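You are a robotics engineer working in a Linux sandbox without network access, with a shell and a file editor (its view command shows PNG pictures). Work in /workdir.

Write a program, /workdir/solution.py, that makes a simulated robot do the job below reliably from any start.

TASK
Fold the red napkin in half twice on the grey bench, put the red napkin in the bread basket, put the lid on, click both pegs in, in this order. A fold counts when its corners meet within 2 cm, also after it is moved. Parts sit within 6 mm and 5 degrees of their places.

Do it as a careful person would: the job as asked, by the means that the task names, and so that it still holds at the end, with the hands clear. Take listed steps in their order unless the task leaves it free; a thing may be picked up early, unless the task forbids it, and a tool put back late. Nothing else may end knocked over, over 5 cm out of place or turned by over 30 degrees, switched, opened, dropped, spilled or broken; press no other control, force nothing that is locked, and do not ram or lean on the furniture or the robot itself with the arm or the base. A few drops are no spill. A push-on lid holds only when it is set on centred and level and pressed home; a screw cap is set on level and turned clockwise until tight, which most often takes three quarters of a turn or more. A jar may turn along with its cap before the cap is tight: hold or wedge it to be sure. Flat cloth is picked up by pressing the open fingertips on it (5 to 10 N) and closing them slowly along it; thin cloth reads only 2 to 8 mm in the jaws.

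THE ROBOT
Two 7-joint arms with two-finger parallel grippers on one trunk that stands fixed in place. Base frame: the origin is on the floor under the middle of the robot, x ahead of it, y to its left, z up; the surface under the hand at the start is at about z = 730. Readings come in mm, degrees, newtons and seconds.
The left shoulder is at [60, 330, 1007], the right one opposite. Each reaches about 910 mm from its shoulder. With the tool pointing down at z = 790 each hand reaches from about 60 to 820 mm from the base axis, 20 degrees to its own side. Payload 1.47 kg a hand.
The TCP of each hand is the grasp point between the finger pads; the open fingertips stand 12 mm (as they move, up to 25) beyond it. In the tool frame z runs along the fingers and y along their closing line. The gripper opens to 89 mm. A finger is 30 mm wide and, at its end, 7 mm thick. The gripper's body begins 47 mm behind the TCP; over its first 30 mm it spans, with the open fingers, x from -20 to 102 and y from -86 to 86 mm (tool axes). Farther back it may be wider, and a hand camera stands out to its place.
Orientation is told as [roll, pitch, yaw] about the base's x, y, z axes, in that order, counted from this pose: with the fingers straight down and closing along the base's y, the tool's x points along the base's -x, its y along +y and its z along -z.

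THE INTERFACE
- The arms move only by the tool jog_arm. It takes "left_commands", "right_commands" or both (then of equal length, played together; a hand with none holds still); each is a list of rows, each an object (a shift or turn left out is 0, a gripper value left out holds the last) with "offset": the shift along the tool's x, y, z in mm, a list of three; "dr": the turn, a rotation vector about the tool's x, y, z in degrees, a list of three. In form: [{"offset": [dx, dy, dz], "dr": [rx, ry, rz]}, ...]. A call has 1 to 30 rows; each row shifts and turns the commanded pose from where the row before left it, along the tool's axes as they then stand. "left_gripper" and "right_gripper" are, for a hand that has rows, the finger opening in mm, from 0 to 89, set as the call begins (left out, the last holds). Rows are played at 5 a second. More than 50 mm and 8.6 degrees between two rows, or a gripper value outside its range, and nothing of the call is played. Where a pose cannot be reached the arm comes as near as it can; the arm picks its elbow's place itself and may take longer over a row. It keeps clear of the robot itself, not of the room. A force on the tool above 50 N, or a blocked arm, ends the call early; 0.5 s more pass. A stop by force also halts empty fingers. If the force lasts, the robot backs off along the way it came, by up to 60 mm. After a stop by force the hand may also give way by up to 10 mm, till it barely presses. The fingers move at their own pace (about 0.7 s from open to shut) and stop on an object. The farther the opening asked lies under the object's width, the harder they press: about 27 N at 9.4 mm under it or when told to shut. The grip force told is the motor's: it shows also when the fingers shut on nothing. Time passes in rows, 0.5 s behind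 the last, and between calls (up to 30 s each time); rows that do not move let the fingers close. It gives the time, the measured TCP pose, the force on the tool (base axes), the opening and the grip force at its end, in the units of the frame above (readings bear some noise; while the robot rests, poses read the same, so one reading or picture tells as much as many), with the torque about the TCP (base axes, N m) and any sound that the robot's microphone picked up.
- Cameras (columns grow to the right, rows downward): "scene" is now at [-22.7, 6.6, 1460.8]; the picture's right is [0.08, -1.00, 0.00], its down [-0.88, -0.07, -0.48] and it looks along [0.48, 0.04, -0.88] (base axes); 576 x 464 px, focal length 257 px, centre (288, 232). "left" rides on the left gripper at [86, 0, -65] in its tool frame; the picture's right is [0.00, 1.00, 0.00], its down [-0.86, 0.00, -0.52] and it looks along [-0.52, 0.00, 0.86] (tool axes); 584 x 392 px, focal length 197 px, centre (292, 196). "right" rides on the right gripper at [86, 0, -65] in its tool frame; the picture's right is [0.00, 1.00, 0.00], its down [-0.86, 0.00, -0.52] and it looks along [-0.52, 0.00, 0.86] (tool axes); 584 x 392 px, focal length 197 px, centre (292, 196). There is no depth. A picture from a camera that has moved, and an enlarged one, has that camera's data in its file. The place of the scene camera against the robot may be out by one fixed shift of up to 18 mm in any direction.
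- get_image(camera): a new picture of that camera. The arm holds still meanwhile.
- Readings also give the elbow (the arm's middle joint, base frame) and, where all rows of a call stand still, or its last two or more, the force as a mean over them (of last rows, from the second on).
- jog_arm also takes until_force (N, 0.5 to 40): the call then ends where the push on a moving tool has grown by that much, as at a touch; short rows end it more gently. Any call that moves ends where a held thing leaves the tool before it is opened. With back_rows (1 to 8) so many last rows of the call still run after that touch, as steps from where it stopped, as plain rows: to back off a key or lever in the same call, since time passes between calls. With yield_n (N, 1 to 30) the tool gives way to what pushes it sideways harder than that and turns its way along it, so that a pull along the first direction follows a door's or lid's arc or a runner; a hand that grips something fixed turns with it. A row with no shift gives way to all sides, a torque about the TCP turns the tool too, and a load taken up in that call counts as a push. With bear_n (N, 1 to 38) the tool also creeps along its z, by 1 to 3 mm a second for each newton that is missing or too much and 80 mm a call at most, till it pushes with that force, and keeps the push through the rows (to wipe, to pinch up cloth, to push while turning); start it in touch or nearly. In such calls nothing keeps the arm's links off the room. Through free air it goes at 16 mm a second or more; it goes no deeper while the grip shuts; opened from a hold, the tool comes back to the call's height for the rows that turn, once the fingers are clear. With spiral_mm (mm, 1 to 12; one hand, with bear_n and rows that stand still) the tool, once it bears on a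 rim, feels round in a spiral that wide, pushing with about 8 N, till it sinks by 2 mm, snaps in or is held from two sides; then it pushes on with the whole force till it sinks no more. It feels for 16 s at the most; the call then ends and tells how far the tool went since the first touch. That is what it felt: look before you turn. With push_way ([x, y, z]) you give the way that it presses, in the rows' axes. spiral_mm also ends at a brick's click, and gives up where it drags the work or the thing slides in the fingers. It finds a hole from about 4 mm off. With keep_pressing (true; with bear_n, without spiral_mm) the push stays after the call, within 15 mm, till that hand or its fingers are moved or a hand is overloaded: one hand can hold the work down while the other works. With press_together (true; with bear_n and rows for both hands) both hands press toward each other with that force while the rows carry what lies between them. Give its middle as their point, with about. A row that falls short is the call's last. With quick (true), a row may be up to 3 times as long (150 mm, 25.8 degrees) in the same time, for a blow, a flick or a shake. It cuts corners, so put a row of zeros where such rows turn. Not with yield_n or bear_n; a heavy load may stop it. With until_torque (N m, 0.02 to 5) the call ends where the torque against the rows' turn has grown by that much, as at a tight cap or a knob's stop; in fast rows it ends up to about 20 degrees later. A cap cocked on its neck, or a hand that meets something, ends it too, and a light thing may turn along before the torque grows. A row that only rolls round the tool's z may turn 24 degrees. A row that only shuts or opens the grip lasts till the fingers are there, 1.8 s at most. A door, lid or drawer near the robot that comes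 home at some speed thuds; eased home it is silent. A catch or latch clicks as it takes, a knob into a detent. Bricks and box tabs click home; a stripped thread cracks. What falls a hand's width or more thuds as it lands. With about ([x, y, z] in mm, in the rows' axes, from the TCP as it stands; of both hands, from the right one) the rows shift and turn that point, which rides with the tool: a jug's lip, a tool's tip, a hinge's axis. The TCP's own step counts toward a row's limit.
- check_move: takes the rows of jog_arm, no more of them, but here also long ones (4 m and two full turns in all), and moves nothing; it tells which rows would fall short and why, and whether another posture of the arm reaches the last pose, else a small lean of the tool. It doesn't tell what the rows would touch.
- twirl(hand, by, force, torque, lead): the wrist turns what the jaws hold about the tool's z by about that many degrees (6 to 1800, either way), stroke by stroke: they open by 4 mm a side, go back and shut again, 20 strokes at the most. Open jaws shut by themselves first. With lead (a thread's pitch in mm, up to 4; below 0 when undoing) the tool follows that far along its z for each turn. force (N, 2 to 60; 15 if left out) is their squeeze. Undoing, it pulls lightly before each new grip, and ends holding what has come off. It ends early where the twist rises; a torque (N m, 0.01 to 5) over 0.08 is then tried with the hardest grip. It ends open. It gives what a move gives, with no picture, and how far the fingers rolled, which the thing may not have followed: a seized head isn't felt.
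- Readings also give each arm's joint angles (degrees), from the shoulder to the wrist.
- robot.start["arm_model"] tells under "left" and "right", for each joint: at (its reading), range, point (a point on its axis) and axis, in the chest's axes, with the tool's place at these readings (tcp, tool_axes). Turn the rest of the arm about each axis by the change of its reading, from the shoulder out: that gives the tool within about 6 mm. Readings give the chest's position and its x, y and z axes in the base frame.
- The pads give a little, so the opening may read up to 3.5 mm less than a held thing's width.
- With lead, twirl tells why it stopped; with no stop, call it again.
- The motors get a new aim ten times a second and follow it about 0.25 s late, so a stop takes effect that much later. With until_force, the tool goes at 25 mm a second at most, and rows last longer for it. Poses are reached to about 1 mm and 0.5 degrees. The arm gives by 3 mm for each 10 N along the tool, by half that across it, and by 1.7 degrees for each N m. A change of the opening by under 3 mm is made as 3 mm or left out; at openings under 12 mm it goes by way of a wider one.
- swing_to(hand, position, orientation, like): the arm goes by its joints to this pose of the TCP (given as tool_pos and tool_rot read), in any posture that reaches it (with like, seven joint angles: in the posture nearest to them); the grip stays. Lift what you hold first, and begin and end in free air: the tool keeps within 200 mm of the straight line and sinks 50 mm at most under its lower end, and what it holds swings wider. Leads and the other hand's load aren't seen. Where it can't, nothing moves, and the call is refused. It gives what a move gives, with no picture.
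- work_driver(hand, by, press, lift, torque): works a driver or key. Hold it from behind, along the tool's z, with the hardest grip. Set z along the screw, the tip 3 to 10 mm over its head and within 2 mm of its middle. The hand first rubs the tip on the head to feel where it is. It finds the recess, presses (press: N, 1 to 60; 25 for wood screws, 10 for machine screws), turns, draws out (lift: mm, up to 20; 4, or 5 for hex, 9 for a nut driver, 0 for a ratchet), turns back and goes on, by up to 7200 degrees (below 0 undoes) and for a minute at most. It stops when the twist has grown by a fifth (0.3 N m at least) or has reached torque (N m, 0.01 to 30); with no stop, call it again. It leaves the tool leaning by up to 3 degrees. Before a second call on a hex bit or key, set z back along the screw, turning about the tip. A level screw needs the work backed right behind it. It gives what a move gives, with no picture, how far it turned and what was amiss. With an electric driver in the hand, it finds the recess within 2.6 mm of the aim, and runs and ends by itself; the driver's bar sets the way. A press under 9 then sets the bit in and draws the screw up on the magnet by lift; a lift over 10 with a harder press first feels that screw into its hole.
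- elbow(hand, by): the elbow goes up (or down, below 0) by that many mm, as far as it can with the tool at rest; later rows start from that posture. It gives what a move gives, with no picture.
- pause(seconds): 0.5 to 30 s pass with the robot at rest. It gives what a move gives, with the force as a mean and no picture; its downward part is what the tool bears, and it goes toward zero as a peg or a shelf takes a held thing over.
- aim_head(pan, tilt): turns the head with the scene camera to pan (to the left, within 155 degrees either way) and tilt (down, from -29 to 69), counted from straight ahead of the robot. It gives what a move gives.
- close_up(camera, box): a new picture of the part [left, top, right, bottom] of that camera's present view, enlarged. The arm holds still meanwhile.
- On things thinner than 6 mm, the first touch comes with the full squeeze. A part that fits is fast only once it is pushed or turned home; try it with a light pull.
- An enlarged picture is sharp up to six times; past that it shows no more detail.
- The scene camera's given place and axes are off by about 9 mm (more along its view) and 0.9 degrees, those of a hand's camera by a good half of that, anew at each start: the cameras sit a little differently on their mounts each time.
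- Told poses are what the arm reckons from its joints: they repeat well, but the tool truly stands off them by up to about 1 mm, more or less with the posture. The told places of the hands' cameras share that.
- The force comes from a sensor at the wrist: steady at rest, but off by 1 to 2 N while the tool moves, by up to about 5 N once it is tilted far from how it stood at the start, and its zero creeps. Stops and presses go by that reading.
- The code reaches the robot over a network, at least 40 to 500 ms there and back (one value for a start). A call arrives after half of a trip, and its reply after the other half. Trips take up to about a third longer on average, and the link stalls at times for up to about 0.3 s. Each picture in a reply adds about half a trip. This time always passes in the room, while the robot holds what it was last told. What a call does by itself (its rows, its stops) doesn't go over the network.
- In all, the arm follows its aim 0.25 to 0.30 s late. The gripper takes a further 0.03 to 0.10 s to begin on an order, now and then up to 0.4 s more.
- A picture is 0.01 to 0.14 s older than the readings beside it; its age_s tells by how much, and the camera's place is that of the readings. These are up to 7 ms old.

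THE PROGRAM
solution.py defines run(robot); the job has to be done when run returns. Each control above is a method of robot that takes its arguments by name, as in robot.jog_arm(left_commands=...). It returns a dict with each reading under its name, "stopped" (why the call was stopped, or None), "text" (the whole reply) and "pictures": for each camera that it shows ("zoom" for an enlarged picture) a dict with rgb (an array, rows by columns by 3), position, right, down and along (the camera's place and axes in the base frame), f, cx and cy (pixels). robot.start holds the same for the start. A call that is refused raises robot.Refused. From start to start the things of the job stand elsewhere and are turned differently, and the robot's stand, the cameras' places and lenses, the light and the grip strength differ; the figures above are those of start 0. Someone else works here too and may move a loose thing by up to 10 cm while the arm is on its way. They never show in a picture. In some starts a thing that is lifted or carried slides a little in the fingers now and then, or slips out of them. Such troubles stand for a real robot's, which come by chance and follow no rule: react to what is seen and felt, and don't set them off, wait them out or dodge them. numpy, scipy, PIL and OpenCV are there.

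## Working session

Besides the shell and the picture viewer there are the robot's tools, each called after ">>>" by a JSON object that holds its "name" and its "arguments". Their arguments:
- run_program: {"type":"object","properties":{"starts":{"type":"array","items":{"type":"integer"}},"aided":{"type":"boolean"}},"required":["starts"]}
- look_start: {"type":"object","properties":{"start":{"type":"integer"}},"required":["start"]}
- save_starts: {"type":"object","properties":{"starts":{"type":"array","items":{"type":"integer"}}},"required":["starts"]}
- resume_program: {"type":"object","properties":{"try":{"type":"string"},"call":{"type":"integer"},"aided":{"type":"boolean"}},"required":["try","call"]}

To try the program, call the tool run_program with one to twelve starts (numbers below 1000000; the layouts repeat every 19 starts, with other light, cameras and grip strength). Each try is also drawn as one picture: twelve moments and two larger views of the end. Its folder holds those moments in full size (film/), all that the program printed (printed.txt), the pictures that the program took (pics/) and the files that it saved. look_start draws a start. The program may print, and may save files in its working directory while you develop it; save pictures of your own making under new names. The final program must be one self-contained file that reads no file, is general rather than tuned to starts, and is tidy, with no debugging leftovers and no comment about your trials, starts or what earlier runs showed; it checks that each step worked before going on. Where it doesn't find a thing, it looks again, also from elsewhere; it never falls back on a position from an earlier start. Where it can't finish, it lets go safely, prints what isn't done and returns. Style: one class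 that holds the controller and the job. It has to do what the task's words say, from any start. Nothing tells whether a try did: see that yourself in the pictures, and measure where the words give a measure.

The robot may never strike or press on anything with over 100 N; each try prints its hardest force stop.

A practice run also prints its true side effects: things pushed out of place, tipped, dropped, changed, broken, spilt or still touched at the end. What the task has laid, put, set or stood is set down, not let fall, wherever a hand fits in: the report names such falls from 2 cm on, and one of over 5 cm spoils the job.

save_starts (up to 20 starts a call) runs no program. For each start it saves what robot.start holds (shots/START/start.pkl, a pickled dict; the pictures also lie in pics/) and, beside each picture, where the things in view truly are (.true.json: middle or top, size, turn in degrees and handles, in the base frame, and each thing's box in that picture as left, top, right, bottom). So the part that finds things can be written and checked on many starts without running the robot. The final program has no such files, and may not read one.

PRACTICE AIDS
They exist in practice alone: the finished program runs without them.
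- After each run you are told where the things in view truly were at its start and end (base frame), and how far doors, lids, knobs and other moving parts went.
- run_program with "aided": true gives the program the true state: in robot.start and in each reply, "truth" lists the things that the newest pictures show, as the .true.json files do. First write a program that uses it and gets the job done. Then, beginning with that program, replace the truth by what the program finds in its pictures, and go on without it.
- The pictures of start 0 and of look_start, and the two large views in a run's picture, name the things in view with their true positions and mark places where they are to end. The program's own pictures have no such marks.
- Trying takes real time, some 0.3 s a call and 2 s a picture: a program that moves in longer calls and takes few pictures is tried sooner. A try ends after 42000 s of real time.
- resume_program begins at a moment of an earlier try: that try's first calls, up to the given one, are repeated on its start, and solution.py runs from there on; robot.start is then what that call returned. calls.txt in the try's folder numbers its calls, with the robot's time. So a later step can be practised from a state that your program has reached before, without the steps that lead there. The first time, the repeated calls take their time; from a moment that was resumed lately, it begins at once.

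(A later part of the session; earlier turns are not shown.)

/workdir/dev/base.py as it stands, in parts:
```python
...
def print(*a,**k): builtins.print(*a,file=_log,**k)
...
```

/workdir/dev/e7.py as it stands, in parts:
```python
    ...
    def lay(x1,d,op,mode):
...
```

```bash
cd /workdir; for s in 0 19 38 57 76 95 114 133 152 171 190 209; do echo == $s; grep -E "^RES|Stop:|out of reach|Refused" runs/012_start$s/log.txt | cut -c1-130 | sed 's/^RES//'; done
```

```text
== 0
 pinch1 [2.8, 2.0]
 pass1 sides 197 314 313 259 diag 353 399 z [0, 8, 1, 1] open 0.74 top 25.0
 pinch2 30 [0.0, 0.4]
 pinch2 70 [12.4, 2.8]
<run_path>.Stop: empty left
== 19
 pinch1 [3.2, 2.0]
 pass1 sides 216 327 306 248 diag 335 421 z [1, 3, 1, 1] open 0.71 top 37.0
 pinch2 30 [0.0, 0.0]
 pinch2 70 [2.0, 2.8]
<run_path>.Stop: empty left
== 38
 pinch1 [2.7, 2.4]
 pass1 sides 238 309 295 228 diag 317 421 z [1, 2, 1, 7] open 0.71 top 32.0
 pinch2 30 [0.0, 0.0]
 pinch2 70 [2.0, 2.4]
<run_path>.Stop: empty right
== 57
 pinch1 [2.7, 1.9]
 pass1 sides 193 318 295 269 diag 350 401 z [0, 5, 1, 1] open 0.71 top 35.0
 pinch2 40 [1.5, 2.3]
<run_path>.Stop: empty right
== 76
 pinch1 [2.9, 2.0]
 pass1 sides 219 304 284 221 diag 302 403 z [1, 4, 1, 1] open 0.66 top 45.0
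 pinch2 40 [2.0, 2.0]
<run_path>.Stop: empty right
== 95
 pinch1 [3.2, 2.3]
 pass1 sides 214 304 288 190 diag 318 365 z [1, 11, 1, 1] open 0.66 top 34.0
 pinch2 40 [0.0, 2.3]
 pinch2 70 [2.0, 2.0]
 pass2 sides 334 223 308 88 diag 273 409 z [1, 2, 1, 23] open 0.57 top 40.0
 pinch3 80 [2.3, 10.8]
     > right hand out of reach, approached as far as the arm can: row 1 (row 1: the arm would meet the other arm; short by 21.0 mm
 fold1 sides 123 145 66 84 diag 22 206 z [12, 3, 20, 1] open 0.32 top 46.0
 pinch4 89 16 None [7.2]
 pinched sides 96 100 43 52 diag 20 140 z [31, 3, 12, 12] open 0.27 top 41.0
 lifted sides 118 111 61 81 diag 20 110 z [79, 3, 60, 0] open 0.24 top 88.0
 4.0 [[-15.   8.  43.]
== 114
 pinch1 [3.1, 2.1]
 pass1 sides 218 329 302 195 diag 326 384 z [1, 10, 1, 1] open 0.71 top 34.0
 pinch2 50 [2.1, 1.6]
<run_path>.Stop: empty right
== 133
 pinch1 [2.8, 2.4]
 pass1 sides 197 290 217 269 diag 300 389 z [1, 4, 1, 1] open 0.63 top 45.0
 pinch2 50 [2.0, 2.0]
Refused: row 1 steps farther than a row can; nothing moved
== 152
 pinch1 [2.9, 2.9]
 pass1 sides 219 271 279 225 diag 289 398 z [1, 6, 1, 1] open 0.61 top 34.0
 pinch2 50 [2.0, 0.0]
 pinch2 70 [2.0, 2.0]
<run_path>.Stop: empty right
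== 171
 pinch1 [3.6, 2.4]
 pass1 sides 267 255 296 194 diag 340 376 z [1, 12, 1, 1] open 0.63 top 40.0
 pinch2 60 [2.4, 2.1]
 pass2 sides 120 278 317 182 diag 292 294 z [1, 1, 1, 7] open 0.59 top 36.0
 pinch3 80 [2.7, 2.1]
 fold1 sides 24 235 106 172 diag 242 174 z [11, 1, 1, 1] open 0.35 top 41.0
 pinch4 89 8 [75, 60, 45, 30, 15] [3.9]
 pinched sides 14 191 114 129 diag 201 120 z [11, 1, 1, 1] open 0.28 top 43.0
 lifted sides 33 148 113 98 diag 172 69 z [14, 1, 1, 16] open 0.25 top 96.0
 3.6 [[ 72.   1.   6.]
== 190
 pinch1 [2.9, 2.1]
 pass1 sides 300 280 288 228 diag 428 342 z [1, 17, 4, 3] open 0.63 top 36.0
 pinch2 60 [2.1, 2.1]
 pass2 sides 325 327 342 246 diag 444 432 z [1, 1, 1, 3] open 0.81 top 29.0
 pinch3 65 [2.9, 2.3]
 fold1 sides 35 325 97 238 diag 307 264 z [7, 4, 8, 1] open 0.4 top 48.0
 pinch4 89 25 None [75.1]
 pinched sides 33 220 102 183 diag 218 200 z [5, 10, 10, 1] open 0.33 top 48.0
 lifted sides 35 210 105 181 diag 218 191 z [8, 3, 8, 3] open 0.33 top 48.0
 18.5 [[  97.   13.    2.]
== 209
 pinch1 [3.2, 2.4]
 pass1 sides 231 236 245 218 diag 260 386 z [1, 16, 1, 1] open 0.61 top 41.0
 pinch2 60 [2.0, 2.4]
<run_path>.Stop: empty right
```

```bash
cd /workdir; ls; ls dev runs | head -100; cat dev/base.py
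```

```text
dev
mont.py
pics
runs
shots
sl.sh
solution.py
start0
view
dev:
base.py
e1.py
e2.py
e3.py
e4.py
e5.py
e6.py
e7.py

runs:
002_start0
003_start0
004_start0
004_start19
004_start38
004_start57
005_start0
005_start114
005_start133
005_start152
005_start171
005_start19
005_start190
005_start209
005_start38
005_start57
005_start76
005_start95
006_start171
007_start171
008_start171
009_start171
010_start171
011_start171
012_start0
012_start114
012_start133
012_start152
012_start171
012_start19
012_start190
012_start209
012_start38
012_start57
012_start76
012_start95
import numpy as np, time, cv2
from scipy.spatial.transform import Rotation as Rot
R0=np.diag([-1.,1,-1]); UP=np.array([0,0,1.])
TIP=25.
def rotm(rpy): return Rot.from_euler('xyz',rpy,degrees=True).as_matrix()@R0
def rpy_of(R): return Rot.from_matrix(R@R0).as_euler('xyz',degrees=True)
def turn(axis,deg): 
    a=np.array(axis,float); return Rot.from_rotvec(a/np.linalg.norm(a)*np.radians(deg)).as_matrix()
def V(*a): return np.array(a,float)
def unit(v): v=np.array(v,float); return v/np.linalg.norm(v)
class Stop(Exception): pass
class C:
    """poses are given for the closed finger tip"""
    def __init__(s,robot): s.r=robot; s.st=dict(robot.start); s.t0=time.time()
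    def sync(s):
        if 'left_tool_pos' not in s.st: s.st.update(s.r.pause(seconds=0.5))
    def pose(s,h):
        R=rotm(s.st[h+'_tool_rot']); return np.array(s.st[h+'_tool_pos'],float)+R[:,2]*TIP,R
    def log(s,tag,hs,t):
        print(f"[{s.st['time_s']:.1f} real {time.time()-t:.1f}] {tag}",s.st['stopped'] or '')
        for h in hs:
            print('    ',h,s.pose(h)[0].round(1),s.st[h+'_tool_rot'],'F',s.st[h+'_ft_force'],'open',s.st[h+'_opening'],s.st[h+'_finger_force'],'J',np.round(s.st[h+'_joint angles']).astype(int).tolist())
        for l in s.st['text'].split('\n'):
            if not l.startswith(('time_s','left_','right_','chest','head','left joints allow','right joints allow')): print('     >',l) if l!=s.st['stopped'] else None
        if s.st['stopped'] and ('blocked' in s.st['stopped'] or 'limit' in s.st['stopped']): raise Stop(s.st['stopped'])
    def path(s,tag='',step=45,ang=8,grip={},hold=0,n=None,**kw):
        ways={h:kw.pop(h) for h in('left','right') if h in kw}
        ways={h:(w if isinstance(w,list) else [w]) for h,w in ways.items()}
        cur={h:s.pose(h) for h in ways}; rows={h:[] for h in ways}
        for k in range(len(next(iter(ways.values())))):
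            tg={}
            for h in ways:
                p,R=ways[h][k]
                tg[h]=(cur[h][0] if p is None else np.array(p,float),cur[h][1] if R is None else R)
            m=n or max(int(max(np.linalg.norm(tg[h][0]-cur[h][0])/step,np.degrees(Rot.from_matrix(cur[h][1].T@tg[h][1]).magnitude())/ang))+1 for h in ways)
            for h in ways:
                p0,Ra=cur[h]; p,R=tg[h]; rv=Rot.from_matrix(Ra.T@R).as_rotvec()/m; Rc=Ra
                for i in range(m):
                    Rn=Rc@Rot.from_rotvec(rv).as_matrix()
                    rows[h].append(dict(offset=(Rc.T@((p-p0)/m-TIP*(Rn[:,2]-Rc[:,2]))).tolist(),dr=np.degrees(rv).tolist())); Rc=Rn
            cur=tg
        for h in ways: rows[h]+=[dict(offset=[0,0,0])]*hold
        N=len(next(iter(rows.values())));t=time.time()
        for a in range(0,N,30):
            s.st.update(s.r.jog_arm(**{h+'_commands':rows[h][a:a+30] for h in ways},**{h+'_gripper':g for h,g in grip.items()},**kw))
            if s.st['stopped']: break
        s.log(tag,ways,t)
    def still(s,tag,hs,n=3,grip={},**kw):
        t=time.time()
        s.st.update(s.r.jog_arm(**{h+'_commands':[dict(offset=[0,0,0])]*n for h in hs},**{h+'_gripper':g for h,g in grip.items()},**kw)); s.log(tag,hs,t)
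    def swing(s,h,p,R,like=None):
        t=time.time();p=np.array(p,float)-R[:,2]*TIP
        kw={} if like is None else dict(like=[float(x) for x in like])
        s.st.update(s.r.swing_to(hand=h,position=p.tolist(),orientation=rpy_of(R).tolist(),**kw)); s.log('swing',[h],t)
    def zoom(s,p,half):
        if not hasattr(s,'cam'): s.cam=s.r.get_image(camera='scene')['pictures']['scene']
        c=s.cam; d=np.array(p,float)-c['position']; z=d@c['along']
        u=c['cx']+c['f']*(d@c['right'])/z; v=c['cy']+c['f']*(d@c['down'])/z; r=c['f']*half/z
        o=s.r.close_up(camera='scene',box=[int(max(0,u-r*1.24)),int(max(0,v-r)),int(min(575,u+r*1.24)),int(min(463,v+r))])
        s.truth=o.get('truth')
        nk=s.nap()
        if nk: print('   NAP',nk.get('own_corners'),nk.get('lies_open'),nk.get('top_z'))
        return o['pictures']['zoom']
    def nap(s):
        for t in s.truth or []:
            if t['name']=='red napkin': return t
LR=['left','right']
import os,builtins
_log=open('log.txt','a',buffering=1)
def print(*a,**k): builtins.print(*a,file=_log,**k)
def variant(): return int(os.getcwd().split('start')[-1].split('_')[0])//19
def home(c):
    c.swing('left',[380,300,1000],rotm([0,0,180]),like=[5,-10,0,120,0,70,0])
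    c.swing('right',[380,-300,1000],rotm([0,0,180]),like=[5,-10,0,120,0,70,0])
def yaw_of(e): return np.degrees(np.arctan2(e[1],e[0]))
def flat(v): return V(v[0],v[1],0)
def corners(c,at=(470,20,730),half=200):
    c.zoom(at,half); return [V(p[0],p[1],730) for p in c.nap()['own_corners']]
def pinch(c,tg,op,slow=True):
    c.path('above',**{h:[(p+UP*70,R),(p+UP*5,R)] for h,(p,R) in tg.items()},grip={h:op for h in tg})
    if slow: c.still('close',list(tg),3,grip={h:0 for h in tg},bear_n=7)
    else:
        c.path('press',**{h:(p-UP*1.0,R) for h,(p,R) in tg.items()})
        c.still('close',list(tg),1,grip={h:0 for h in tg})

def run(robot):
    try: main(robot)
    except Exception as e:
        import traceback; print(traceback.format_exc()); builtins.print('ERR',str(e)[:80])
def need(c,hs):
    for h in hs:
        if c.st[h+'_opening']<0.7: raise Stop('empty '+h)
def runno(): return int(os.getcwd().split('/')[-1].split('_')[0])
def pinch(c,tg,op,f=8,lift=25):
    hs=list(tg)
    c.path('above',**{h:[(p+UP*70,R),(p+UP*(4-max(0,op-40)**2/200),R)] for h,(p,R) in tg.items()},grip={h:op for h in tg})
    c.still('touch',hs,3,bear_n=f); print('      torque',[c.st[h+'_torque'] for h in hs])
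    c.still('close',hs,1,grip={h:0 for h in tg},bear_n=f)
    if min(c.st[h+'_finger_force'] for h in hs)<15: c.still('more',hs,3)
    c.path('up',**{h:(p+UP*lift,R) for h,(p,R) in tg.items()},step=12)
    need(c,hs)
def tipdrop(op): return 55*(1-np.sqrt(1-((op/2-8.5)/55)**2))
def pinch(c,tg,op,f=8,lift=25,steps=None,pre=80):
    hs=list(tg)
    c.path('above',**{h:[(p+UP*pre,R),(p+UP*(4-tipdrop(op)),R)] for h,(p,R) in tg.items()},grip={h:op for h in tg})
    c.still('touch',hs,2,bear_n=f)
    for g in (steps or []): c.still('close',hs,1,grip={h:g for h in tg},bear_n=f)
    c.still('close',hs,1,grip={h:0 for h in tg},bear_n=f)
    if lift: c.path('up',**{h:(p+UP*lift,R) for h,(p,R) in tg.items()},step=12)
    return [c.st[h+'_opening'] for h in hs]
def hand_R(h,e):
    return rotm([0,0,yaw_of(e)])
def P3(c): return np.array(c.nap()['own_corners'])
def report(c,tag,at=(470,0,730),half=200):
    P=corners(c,at,half); Q=P3(c); d=lambda a,b:int(np.linalg.norm(Q[a]-Q[b]))
    print('RES',tag,'sides',d(0,1),d(1,2),d(2,3),d(3,0),'diag',d(0,2),d(1,3),'z',(Q[:,2]-730).astype(int).tolist(),'open',c.nap()['lies_open'],'top',c.nap()['top_z']-730)
    return P
```

```bash
cd /workdir; cat dev/e7.py; ls runs/012_start0 runs/012_start0/pics | head -80
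```

```text
def main(robot):
    c=C(robot); k=variant(); print('variant',k,time.ctime())
    ins=20; L=330; yc=5
    home(c)
    Rl=rotm([0,0,270]); Rr=rotm([0,0,90]); w=L/2-ins-2
    def spot(cn,e1,e2,op): return cn+e1*ins+e2*(op/2+10), rotm([0,0,yaw_of(e1)])
    def both(way): return dict(left=[(V(x,yc+w,730+z),Rl) for x,z in way],right=[(V(x,yc-w,730+z),Rr) for x,z in way])
    def lay(x1,d,op,mode):
        Lh=L-op-10
        x0=x1-d*(Lh+30)
        c.path('lift',**{h:[(c.pose(h)[0]+UP*60,None)]+both([(x0,Lh+30)])[h] for h in LR},hold=2); need(c,LR)
        if mode==0:
            c.path('lay',**both([(x1-d*20,22),(x1,3)]),step=35)
            c.path('open',**both([(x1+d*(op/2+10),1)]),n=4,grip=dict(left=op,right=op),bear_n=3)
        elif mode==1:
            c.path('lay',**both([(x1-d*20,30),(x1,22)]),step=35)
            c.path('open',**both([(x1+d*(op/2),18)]),n=3,grip=dict(left=op+10,right=op+10))
        else:
            c.path('lay',**both([(x1-d*20,22),(x1,8)]),step=35)
            c.path('open',**both([(x1+d*(op/2),6)]),n=3,grip=dict(left=op+10,right=op+10))
            c.path('sweep',**both([(x1+d*(op/2+45),2)]),n=3,bear_n=2)
        c.path('up',left=[(c.pose('left')[0]+UP*60,None),(V(x1,yc+w+100,900),None)],right=[(c.pose('right')[0]+UP*60,None),(V(x1,yc-w-100,900),None)])
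    op=50
    print('RES pinch1',pinch(c,dict(left=spot(V(336,157,730),unit([-.8,-.6,0]),unit([.6,-.8,0]),op),right=spot(V(446,-89,730),unit([-.97,.22,0]),unit([.22,.97,0]),op)),op)); need(c,LR)
    lay(340,-1,op,k%3)
    P=report(c,'pass1')
    for op in [[30,40,50,60][k//3],70]:
        e=unit(P[1]-P[0]); n=np.cross(e,UP)
        o=pinch(c,dict(left=spot(P[0],e,n,op),right=spot(P[1],-e,n,op)),op); print('RES pinch2',op,o)
        if min(o)>0.7: break
        c.path('back',**{h:(c.pose(h)[0]-UP*18,None) for h in LR}); c.still('open',LR,1,grip=dict(left=60,right=60)); P=corners(c)
    lay(560,1,op,k%3)
    P=report(c,'pass2')
    # fold 1: crease along x
    far=(P[0]+P[1])/2; near=(P[2]+P[3])/2; e=unit(near-far); n=np.cross(e,UP)
    op=[65,80][k%2]
    tg=dict(left=(far+e*20,rotm([0,0,yaw_of(e)])),right=(near-e*20,rotm([0,0,yaw_of(-e)])))
    c.path('pre',right=(V(400,-250,900),rotm([0,0,45])),left=(V(600,200,900),rotm([0,0,200])))
    c.swing('right',V(330,-120,900),tg['right'][1],like=[45,-10,0,140,0,40,-135])
    print('RES pinch3',op,pinch(c,tg,op)); need(c,LR)
    def way(pts): return {h:[(p+n*s+UP*z,R) for s,z in pts] for h,(p,R) in tg.items()}
    c.path('lift',**way([(-30,100),(-75,160)]),step=25,hold=3)
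    robot.close_up(camera='right',box=[217,110,367,250]);robot.close_up(camera='left',box=[217,110,367,250])
    c.path('lay',**way([(-50,135),(55,35),(70,14)]),step=25)
    c.still('open',LR,1,grip=dict(left=44,right=44))
    c.path('off',left=[(way([(80,70)])['left'][0]),(V(560,260,920),rotm([0,0,270]))],right=[way([(80,70)])['right'][0],(V(400,-260,920),rotm([0,0,-90]))])
    P=report(c,'fold1')
    print(time.ctime())
    # two layer pinch near the loose edge, closing along x
    m=sum(P)/4; op,f,steps=[(89,8,None),(89,3,None),(89,16,None),(70,8,[58,46,34,22]),(89,8,[75,60,45,30,15]),(89,25,None)][k//2]
    h='right'; p=m+n*22; R=rotm([0,0,yaw_of(n)])
    c.path('pre',right=(V(420,-200,900),rotm([0,0,-180])))
    c.swing('right',V(420,-150,900),R,like=[30,-10,0,130,0,40,120])
    print('RES pinch4',op,f,steps,pinch(c,dict(right=(p,R)),op,f,lift=0,steps=steps))
    robot.close_up(camera='right',box=[192,150,392,290]); report(c,'pinched')
    c.path('up',right=(p+UP*60,R),step=20)
    robot.close_up(camera='right',box=[192,150,392,290]); report(c,'lifted'); print('RES',c.st['right_opening'],P3(c)-P3(c).mean(0).round())
runs/012_start0:
calls.txt
film
film.png
log.txt
pics
printed.txt
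solution.py

runs/012_start0/pics:
000_left.json
000_left.png
000_right.json
000_right.png
000_scene.json
000_scene.png
015_scene.json
015_scene.png
016_zoom.json
016_zoom.png
024_zoom.json
024_zoom.png
```

```bash
cd /workdir; cat mont.py; for d in runs/012_start*; do echo $d; ls $d/pics | grep zoom.png | tr '\n' ' '; echo; grep RES $d/log.txt; done; python3 mont.py 4 0.6 $(for s in 0 19 38 57 76 95 114 133 152 171 190 209; do ls runs/012_start$s/pics/*zoom.png | head -1; done)
```

```text
import sys
from PIL import Image, ImageDraw
def mont(files,out,cols=3,scale=1.0):
    ims=[Image.open(f).convert('RGB') for f in files]
    ims=[i.resize((int(i.width*scale),int(i.height*scale)),Image.LANCZOS) for i in ims]
    w=max(i.width for i in ims);h=max(i.height for i in ims)
    rows=(len(ims)+cols-1)//cols
    W=Image.new('RGB',(w*min(cols,len(ims)),h*rows))
    d=ImageDraw.Draw(W)
    for k,(i,f) in enumerate(zip(ims,files)):
        W.paste(i,((k%cols)*w,(k//cols)*h))
        d.text(((k%cols)*w+3,(k//cols)*h+3),'/'.join(p for p in f.split('/')[-3:] if p not in('runs','pics'))[:-4],fill=(0,255,255))
    W.save(out)
if __name__=='__main__':
    mont(sys.argv[3:],'/workdir/view/m.png',int(sys.argv[1]),float(sys.argv[2]))
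runs/012_start0
016_zoom.png 024_zoom.png 
RES pinch1 [2.8, 2.0]
RES pass1 sides 197 314 313 259 diag 353 399 z [0, 8, 1, 1] open 0.74 top 25.0
RES pinch2 30 [0.0, 0.4]
RES pinch2 70 [12.4, 2.8]
runs/012_start114
016_zoom.png 
RES pinch1 [3.1, 2.1]
RES pass1 sides 218 329 302 195 diag 326 384 z [1, 10, 1, 1] open 0.71 top 34.0
RES pinch2 50 [2.1, 1.6]
runs/012_start133
016_zoom.png 
RES pinch1 [2.8, 2.4]
RES pass1 sides 197 290 217 269 diag 300 389 z [1, 4, 1, 1] open 0.63 top 45.0
RES pinch2 50 [2.0, 2.0]
runs/012_start152
017_zoom.png 025_zoom.png 
RES pinch1 [2.9, 2.9]
RES pass1 sides 219 271 279 225 diag 289 398 z [1, 6, 1, 1] open 0.61 top 34.0
RES pinch2 50 [2.0, 0.0]
RES pinch2 70 [2.0, 2.0]
runs/012_start171
016_zoom.png 027_zoom.png 038_zoom.png 039_zoom.png 045_zoom.png 060_zoom.png 061_zoom.png 063_zoom.png 064_zoom.png 
RES pinch1 [3.6, 2.4]
RES pass1 sides 267 255 296 194 diag 340 376 z [1, 12, 1, 1] open 0.63 top 40.0
RES pinch2 60 [2.4, 2.1]
RES pass2 sides 120 278 317 182 diag 292 294 z [1, 1, 1, 7] open 0.59 top 36.0
RES pinch3 80 [2.7, 2.1]
RES fold1 sides 24 235 106 172 diag 242 174 z [11, 1, 1, 1] open 0.35 top 41.0
RES pinch4 89 8 [75, 60, 45, 30, 15] [3.9]
RES pinched sides 14 191 114 129 diag 201 120 z [11, 1, 1, 1] open 0.28 top 43.0
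RES lifted sides 33 148 113 98 diag 172 69 z [14, 1, 1, 16] open 0.25 top 96.0
RES 3.6 [[ 72.   1.   6.]
runs/012_start19
016_zoom.png 024_zoom.png 
RES pinch1 [3.2, 2.0]
RES pass1 sides 216 327 306 248 diag 335 421 z [1, 3, 1, 1] open 0.71 top 37.0
RES pinch2 30 [0.0, 0.0]
RES pinch2 70 [2.0, 2.8]
runs/012_start190
015_zoom.png 027_zoom.png 038_zoom.png 039_zoom.png 044_zoom.png 053_zoom.png 054_zoom.png 056_zoom.png 057_zoom.png 
RES pinch1 [2.9, 2.1]
RES pass1 sides 300 280 288 228 diag 428 342 z [1, 17, 4, 3] open 0.63 top 36.0
RES pinch2 60 [2.1, 2.1]
RES pass2 sides 325 327 342 246 diag 444 432 z [1, 1, 1, 3] open 0.81 top 29.0
RES pinch3 65 [2.9, 2.3]
RES fold1 sides 35 325 97 238 diag 307 264 z [7, 4, 8, 1] open 0.4 top 48.0
RES pinch4 89 25 None [75.1]
RES pinched sides 33 220 102 183 diag 218 200 z [5, 10, 10, 1] open 0.33 top 48.0
RES lifted sides 35 210 105 181 diag 218 191 z [8, 3, 8, 3] open 0.33 top 48.0
RES 18.5 [[  97.   13.    2.]
runs/012_start209
017_zoom.png 
RES pinch1 [3.2, 2.4]
RES pass1 sides 231 236 245 218 diag 260 386 z [1, 16, 1, 1] open 0.61 top 41.0
RES pinch2 60 [2.0, 2.4]
runs/012_start38
016_zoom.png 024_zoom.png 
RES pinch1 [2.7, 2.4]
RES pass1 sides 238 309 295 228 diag 317 421 z [1, 2, 1, 7] open 0.71 top 32.0
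RES pinch2 30 [0.0, 0.0]
RES pinch2 70 [2.0, 2.4]
runs/012_start57
015_zoom.png 
RES pinch1 [2.7, 1.9]
RES pass1 sides 193 318 295 269 diag 350 401 z [0, 5, 1, 1] open 0.71 top 35.0
RES pinch2 40 [1.5, 2.3]
runs/012_start76
016_zoom.png 
RES pinch1 [2.9, 2.0]
RES pass1 sides 219 304 284 221 diag 302 403 z [1, 4, 1, 1] open 0.66 top 45.0
RES pinch2 40 [2.0, 2.0]
runs/012_start95
017_zoom.png 025_zoom.png 039_zoom.png 051_zoom.png 052_zoom.png 057_zoom.png 065_zoom.png 066_zoom.png 069_zoom.png 070_zoom.png 
RES pinch1 [3.2, 2.3]
RES pass1 sides 214 304 288 190 diag 318 365 z [1, 11, 1, 1] open 0.66 top 34.0
RES pinch2 40 [0.0, 2.3]
RES pinch2 70 [2.0, 2.0]
RES pass2 sides 334 223 308 88 diag 273 409 z [1, 2, 1, 23] open 0.57 top 40.0
RES pinch3 80 [2.3, 10.8]
RES fold1 sides 123 145 66 84 diag 22 206 z [12, 3, 20, 1] open 0.32 top 46.0
RES pinch4 89 16 None [7.2]
RES pinched sides 96 100 43 52 diag 20 140 z [31, 3, 12, 12] open 0.27 top 41.0
RES lifted sides 118 111 61 81 diag 20 110 z [79, 3, 60, 0] open 0.24 top 88.0
RES 4.0 [[-15.   8.  43.]
```

View /workdir/view/m.png

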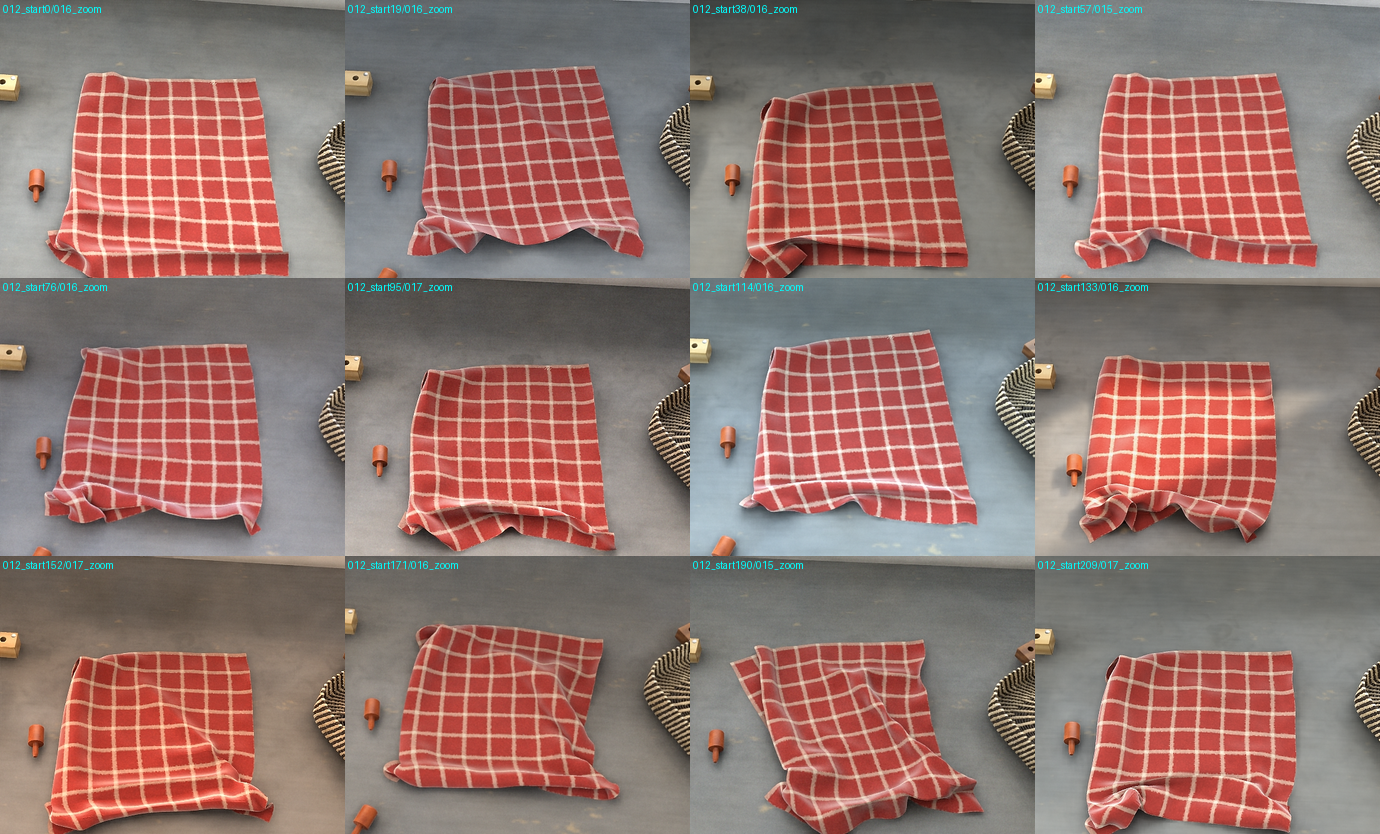

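```bash
cd /workdir; ls shots/0 shots/0/pics; python3 -c "
import json
d=json.load(open('shots/0/pics/'+[f for f in __import__('os').listdir('shots/0/pics') if 'scene' in f and 'true' in f][0]))
print(json.dumps(d)[:3000])
"; cat runs/012_start114/log.txt | cut -c1-200 | tail -42
```

```text
shots/0:
pics
start.pkl

shots/0/pics:
000_left.json
000_left.png
000_left.true.json
000_right.json
000_right.png
000_right.true.json
000_scene.json
000_scene.png
000_scene.true.json
{"time_s": 0.0, "things": [{"name": "red napkin", "centre": [426.0, 38.0, 750.0], "corners": [[298.0, 19.0, 738.0], [446.0, -89.0, 735.0], [520.0, 85.0, 731.0], [336.0, 157.0, 731.0]], "top_z": 790.0, "own_corners": [[520.0, 85.0, 731.0], [451.0, -18.0, 731.0], [446.0, -89.0, 735.0], [336.0, 157.0, 731.0]], "lies_open": 0.3, "box": [252, 194, 331, 261]}, {"name": "grey bench", "top": [475.0, 40.0, 730.0], "size": [1380.0, 580.0], "yaw": -90.0}, {"name": "bread basket", "top": [450.0, -345.0, 734.0], "size": [220.0, 220.0], "yaw": -55.0}, {"name": "bread basket", "centre": [450.0, -345.0, 757.0], "size": [244.0, 314.0, 54.0], "yaw": -55.0, "tilt": 0, "foot_top_z": [730.0, 784.0], "box": [363, 181, 467, 269]}, {"name": "woven basket lid", "centre": [383.0, 411.0, 757.0], "size": [257.0, 318.0, 54.0], "yaw": -104.0, "tilt": 0, "foot_top_z": [730.0, 784.0], "box": [120, 187, 223, 273]}, {"name": "red lid peg", "centre": [394.0, 187.0, 740.0], "size": [21.0, 21.0, 46.0], "yaw": 7.0, "tilt": 90, "foot_top_z": [730.0, 751.0], "box": [241, 220, 248, 234]}, {"name": "red lid peg", "centre": [235.0, 171.0, 740.0], "size": [21.0, 21.0, 46.0], "yaw": -21.0, "tilt": 90, "foot_top_z": [730.0, 751.0], "box": [236, 267, 247, 283]}]}
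[26.5 real 35.3] lay 
     left [345.3 152.9 734.5] [0.3, 0.1, -89.7] F [0.8, -7.6, 3.0] open 2.9 27.6 J [5, 2, 26, 157, -4, 21, 125]
     right [ 344.8 -142.9  733.2] [-0.2, 0.4, 89.6] F [0.3, 8.0, 0.1] open 2.1 27.9 J [20, 3, 13, 156, -3, 21, 126]
[28.0 real 9.9] open 
     left [302.6 152.  728.6] [0.4, 0.5, -89.6] F [1.3, 0.5, 3.9] open 49.9 1.4 J [8, -2, 29, 163, 1, 18, 127]
     right [ 303.1 -141.9  728.9] [-0.1, 0.5, 90.1] F [0.8, -0.1, 2.0] open 50.4 0.8 J [22, -1, 16, 162, -1, 19, 129]
[30.7 real 8.0] up 
     left [340.8 247.3 898.8] [0.0, 0.6, -89.8] F [-0.1, 0.0, 0.1] open 49.7 0.1 J [5, -34, 12, 154, 7, 59, 101]
     right [ 339.6 -239.4  898.2] [0.3, 0.2, 90.1] F [-0.1, 0.1, -0.3] open 49.9 0.1 J [15, -33, 3, 154, 2, 59, 107]
   NAP [[509.0, 88.0, 731.0], [615.0, -103.0, 740.0], [290.0, -154.0, 731.0], [323.0, 147.0, 731.0]] 0.71 764.0
RES pass1 sides 218 329 302 195 diag 326 384 z [1, 10, 1, 1] open 0.71 top 34.0
[33.7 real 5.2] above 
     left [487.1  53.6 730.4] [-0.1, 0.0, -61.2] F [0.0, 0.0, 0.3] open 49.7 0.2 J [13, 29, 20, 119, -17, 35, 164]
     right [ 575.1 -102.4  731.5] [-0.1, 0.4, 119.0] F [0.0, 0.0, -0.4] open 49.9 0.0 J [20, 35, 5, 106, -5, 39, 88]
[34.8 real 6.1] touch 
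     left [488.   53.4 728.8] [0.1, -0.1, -61.3] F [-1.5, 1.4, 8.2] open 49.9 0.9 J [13, 29, 20, 119, -17, 35, 164]
     right [ 575.8 -102.2  728.9] [-0.2, 0.4, 119.0] F [-1.3, -0.8, 6.3] open 50.4 1.4 J [20, 35, 5, 106, -5, 39, 88]
[37.3 real 18.2] close 
     left [488.3  51.6 730.7] [0.2, -0.2, -60.9] F [-0.6, -0.5, 8.3] open 2.1 27.8 J [13, 29, 20, 119, -17, 35, 164]
     right [ 576.5 -101.1  730.9] [-0.3, -0.1, 119.3] F [-1.2, 0.6, 8.0] open 1.6 28.4 J [19, 35, 5, 106, -4, 39, 88]
[38.6 real 12.6] up 
     left [487.2  54.8 750.9] [-0.4, 0.0, -61.4] F [1.0, -1.8, 0.0] open 2.1 27.6 J [12, 26, 21, 119, -15, 38, 161]
     right [ 572.3 -103.6  748.4] [0.4, 0.3, 118.8] F [-1.0, 1.8, -0.5] open 1.6 28.2 J [19, 32, 5, 106, -4, 42, 88]
RES pinch2 50 [2.1, 1.6]
[41.6 real 28.2] lift stopped in row 12 (right hand): the held thing left the tool; the commanded pose is now the measured one
     left [ 259.3  146.1 1029.8] [-0.1, 0.2, -89.6] F [-0.1, 0.3, 0.1] open 2.1 27.4 J [17, -44, 18, 137, 12, 86, 119]
     right [ 260.8 -139.5 1030.2] [-0.3, -0.3, 89.9] F [0.0, 0.0, -0.3] open 0.0 23.2 J [24, -42, 13, 137, 9, 84, 124]
Traceback (most recent call last):
  File "solution.py", line 87, in run
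    try: main(robot)
         ~~~~^^^^^^^
  File "solution.py", line 149, in main
    lay(560,1,op,k%3)
    ~~~^^^^^^^^^^^^^^
  File "solution.py", line 128, in lay
    c.path('lift',**{h:[(c.pose(h)[0]+UP*60,None)]+both([(x0,Lh+30)])[h] for h in LR},hold=2); need(c,LR)
                                                                                               ~~~~^^^^^^
  File "solution.py", line 92, in need
    if c.st[h+'_opening']<0.7: raise Stop('empty '+h)
                               ^^^^^^^^^^^^^^^^^^^^^^
<run_path>.Stop: empty right
```

```bash
cd /workdir; cat > lay.py <<'E'
import json,numpy as np,cv2
W=np.full((5*240,4*400,3),255,np.uint8)
for s in range(19):
    T=json.load(open(f'shots/{s}/pics/000_scene.true.json'))['things']
    ox,oy=(s%4)*400,(s//4)*240
    f=lambda p:(int(ox+200-p[1]/4),int(oy+262-p[0]/4))
    def rect(c,sz,yaw,col):
        a=np.radians(yaw);u=np.array([np.cos(a),np.sin(a)]);v=np.array([-u[1],u[0]])
        P=[np.array(c[:2])+u*sz[0]/2*i+v*sz[1]/2*j for i,j in((1,1),(1,-1),(-1,-1),(-1,1))]
        cv2.polylines(W,[np.array([f(p) for p in P])],True,col,1,cv2.LINE_AA)
    line=''
    for t in T:
        n=t['name']
        if n=='grey bench': rect(t['top'],t['size'],t['yaw'],(120,120,120)); b=np.array(t['top'][:2]); cv2.circle(W,f(b+[100,230]),8,(0,150,200),1)
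    line=f'{s:2d} bench {b}'
    for t in T:
        n=t['name']
        if n=='red napkin': cv2.polylines(W,[np.array([f(p) for p in t['corners']])],True,(0,0,255),1); line+=f" nap {np.array(t['centre'][:2])-b}"
        elif 'centre' in t:
            rect(t['centre'],t['size'],t['yaw'],(0,120,0) if 'lid'==n[-3:] else (255,0,0) if 'peg' in n else (0,0,0)); line+=f" {n[-3:]} {(np.array(t['centre'][:2])-b).astype(int)} {t['yaw']:.0f}"
    for y in(330,-330): cv2.circle(W,f((60,y)),3,(0,0,0),-1)
    cv2.putText(W,str(s),(ox+5,oy+15),0,.5,(0,0,0)); print(line)
cv2.imwrite('view/lay.png',W)
E
python3 lay.py
```

```text
 0 bench [475.  40.] nap [-49.  -2.] ket [ -25 -385] -55 lid [-92 371] -104 peg [-81 147] 7 peg [-240  131] -21
 1 bench [525.  40.] nap [-38. -55.] ket [ -61 -465] -170 lid [-86 441] -178 peg [ 92 102] 132 peg [-152  161] 159
 2 bench [525.  40.] nap [  1. -74.] ket [  77 -386] -153 lid [-67 302] 16 peg [82 53] 148 peg [167   3] -157
 3 bench [475. -10.] nap [-71.  11.] ket [ -17 -434] 134 lid [-98 347] -94 peg [230 172] 73 peg [216 302] 101
 4 bench [575.  40.] nap [-49.  -2.] ket [  22 -268] -92 lid [-105  360] -95 peg [-51 137] -141 peg [ 27 105] 126
 5 bench [625. -10.] nap [-104.    8.] ket [  28 -394] -131 lid [-122  390] -88 peg [126 249] -43 peg [ 99 121] -176
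 6 bench [475. 140.] nap [-17.  19.] ket [ -29 -418] 143 lid [-136  309] 6 peg [107 335] 138 peg [207  36] -163
 7 bench [525. 140.] nap [-92. -25.] ket [  44 -442] -31 lid [-108  345] 6 peg [ 81 317] 66 peg [265 285] -79
 8 bench [725. -60.] nap [-31.  23.] ket [ -74 -369] -115 lid [-42 429] 31 peg [-2 85] -171 peg [-78 159] 36
 9 bench [475. 140.] nap [-29. -12.] ket [ -96 -349] -9 lid [-78 459] -107 peg [-110  211] 22 peg [-215   77] 82
10 bench [525.  40.] nap [-25. -41.] ket [  59 -412] -115 lid [-103  361] -99 peg [-152  169] 10 peg [140 107] 152
11 bench [525.  40.] nap [ 44. -31.] ket [ 106 -401] 3 lid [-14 284] -88 peg [207 288] 2 peg [295 184] 75
12 bench [525.  40.] nap [-38. -15.] ket [  24 -333] -135 lid [ 25 440] -76 peg [-211   45] -36 peg [-232  211] 140
13 bench [475.  40.] nap [-49.  -2.] ket [ -68 -303] -86 lid [-80 465] 59 peg [-80 115] -43 peg [107  59] -16
14 bench [475. -60.] nap [-49.  -2.] ket [-111 -354] 17 lid [-126  312] -103 peg [ 68 -82] 35 peg [139 383] 94
15 bench [575. -10.] nap [ 19. -40.] ket [  48 -359] 26 lid [-83 352] 106 peg [91 91] -154 peg [197 129] 12
16 bench [575. -10.] nap [-49.  -2.] ket [ -75 -332] 170 lid [-103  376] -93 peg [200 211] -22 peg [128 -67] -146
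17 bench [475.  40.] nap [-99. -46.] ket [-113 -448] -171 lid [-109  407] 164 peg [117 102] 101 peg [-202  166] 124
18 bench [575. -10.] nap [-39. -25.] ket [ -69 -433] -178 lid [-128  381] -179 peg [ 15 172] 31 peg [205  17] -125
```

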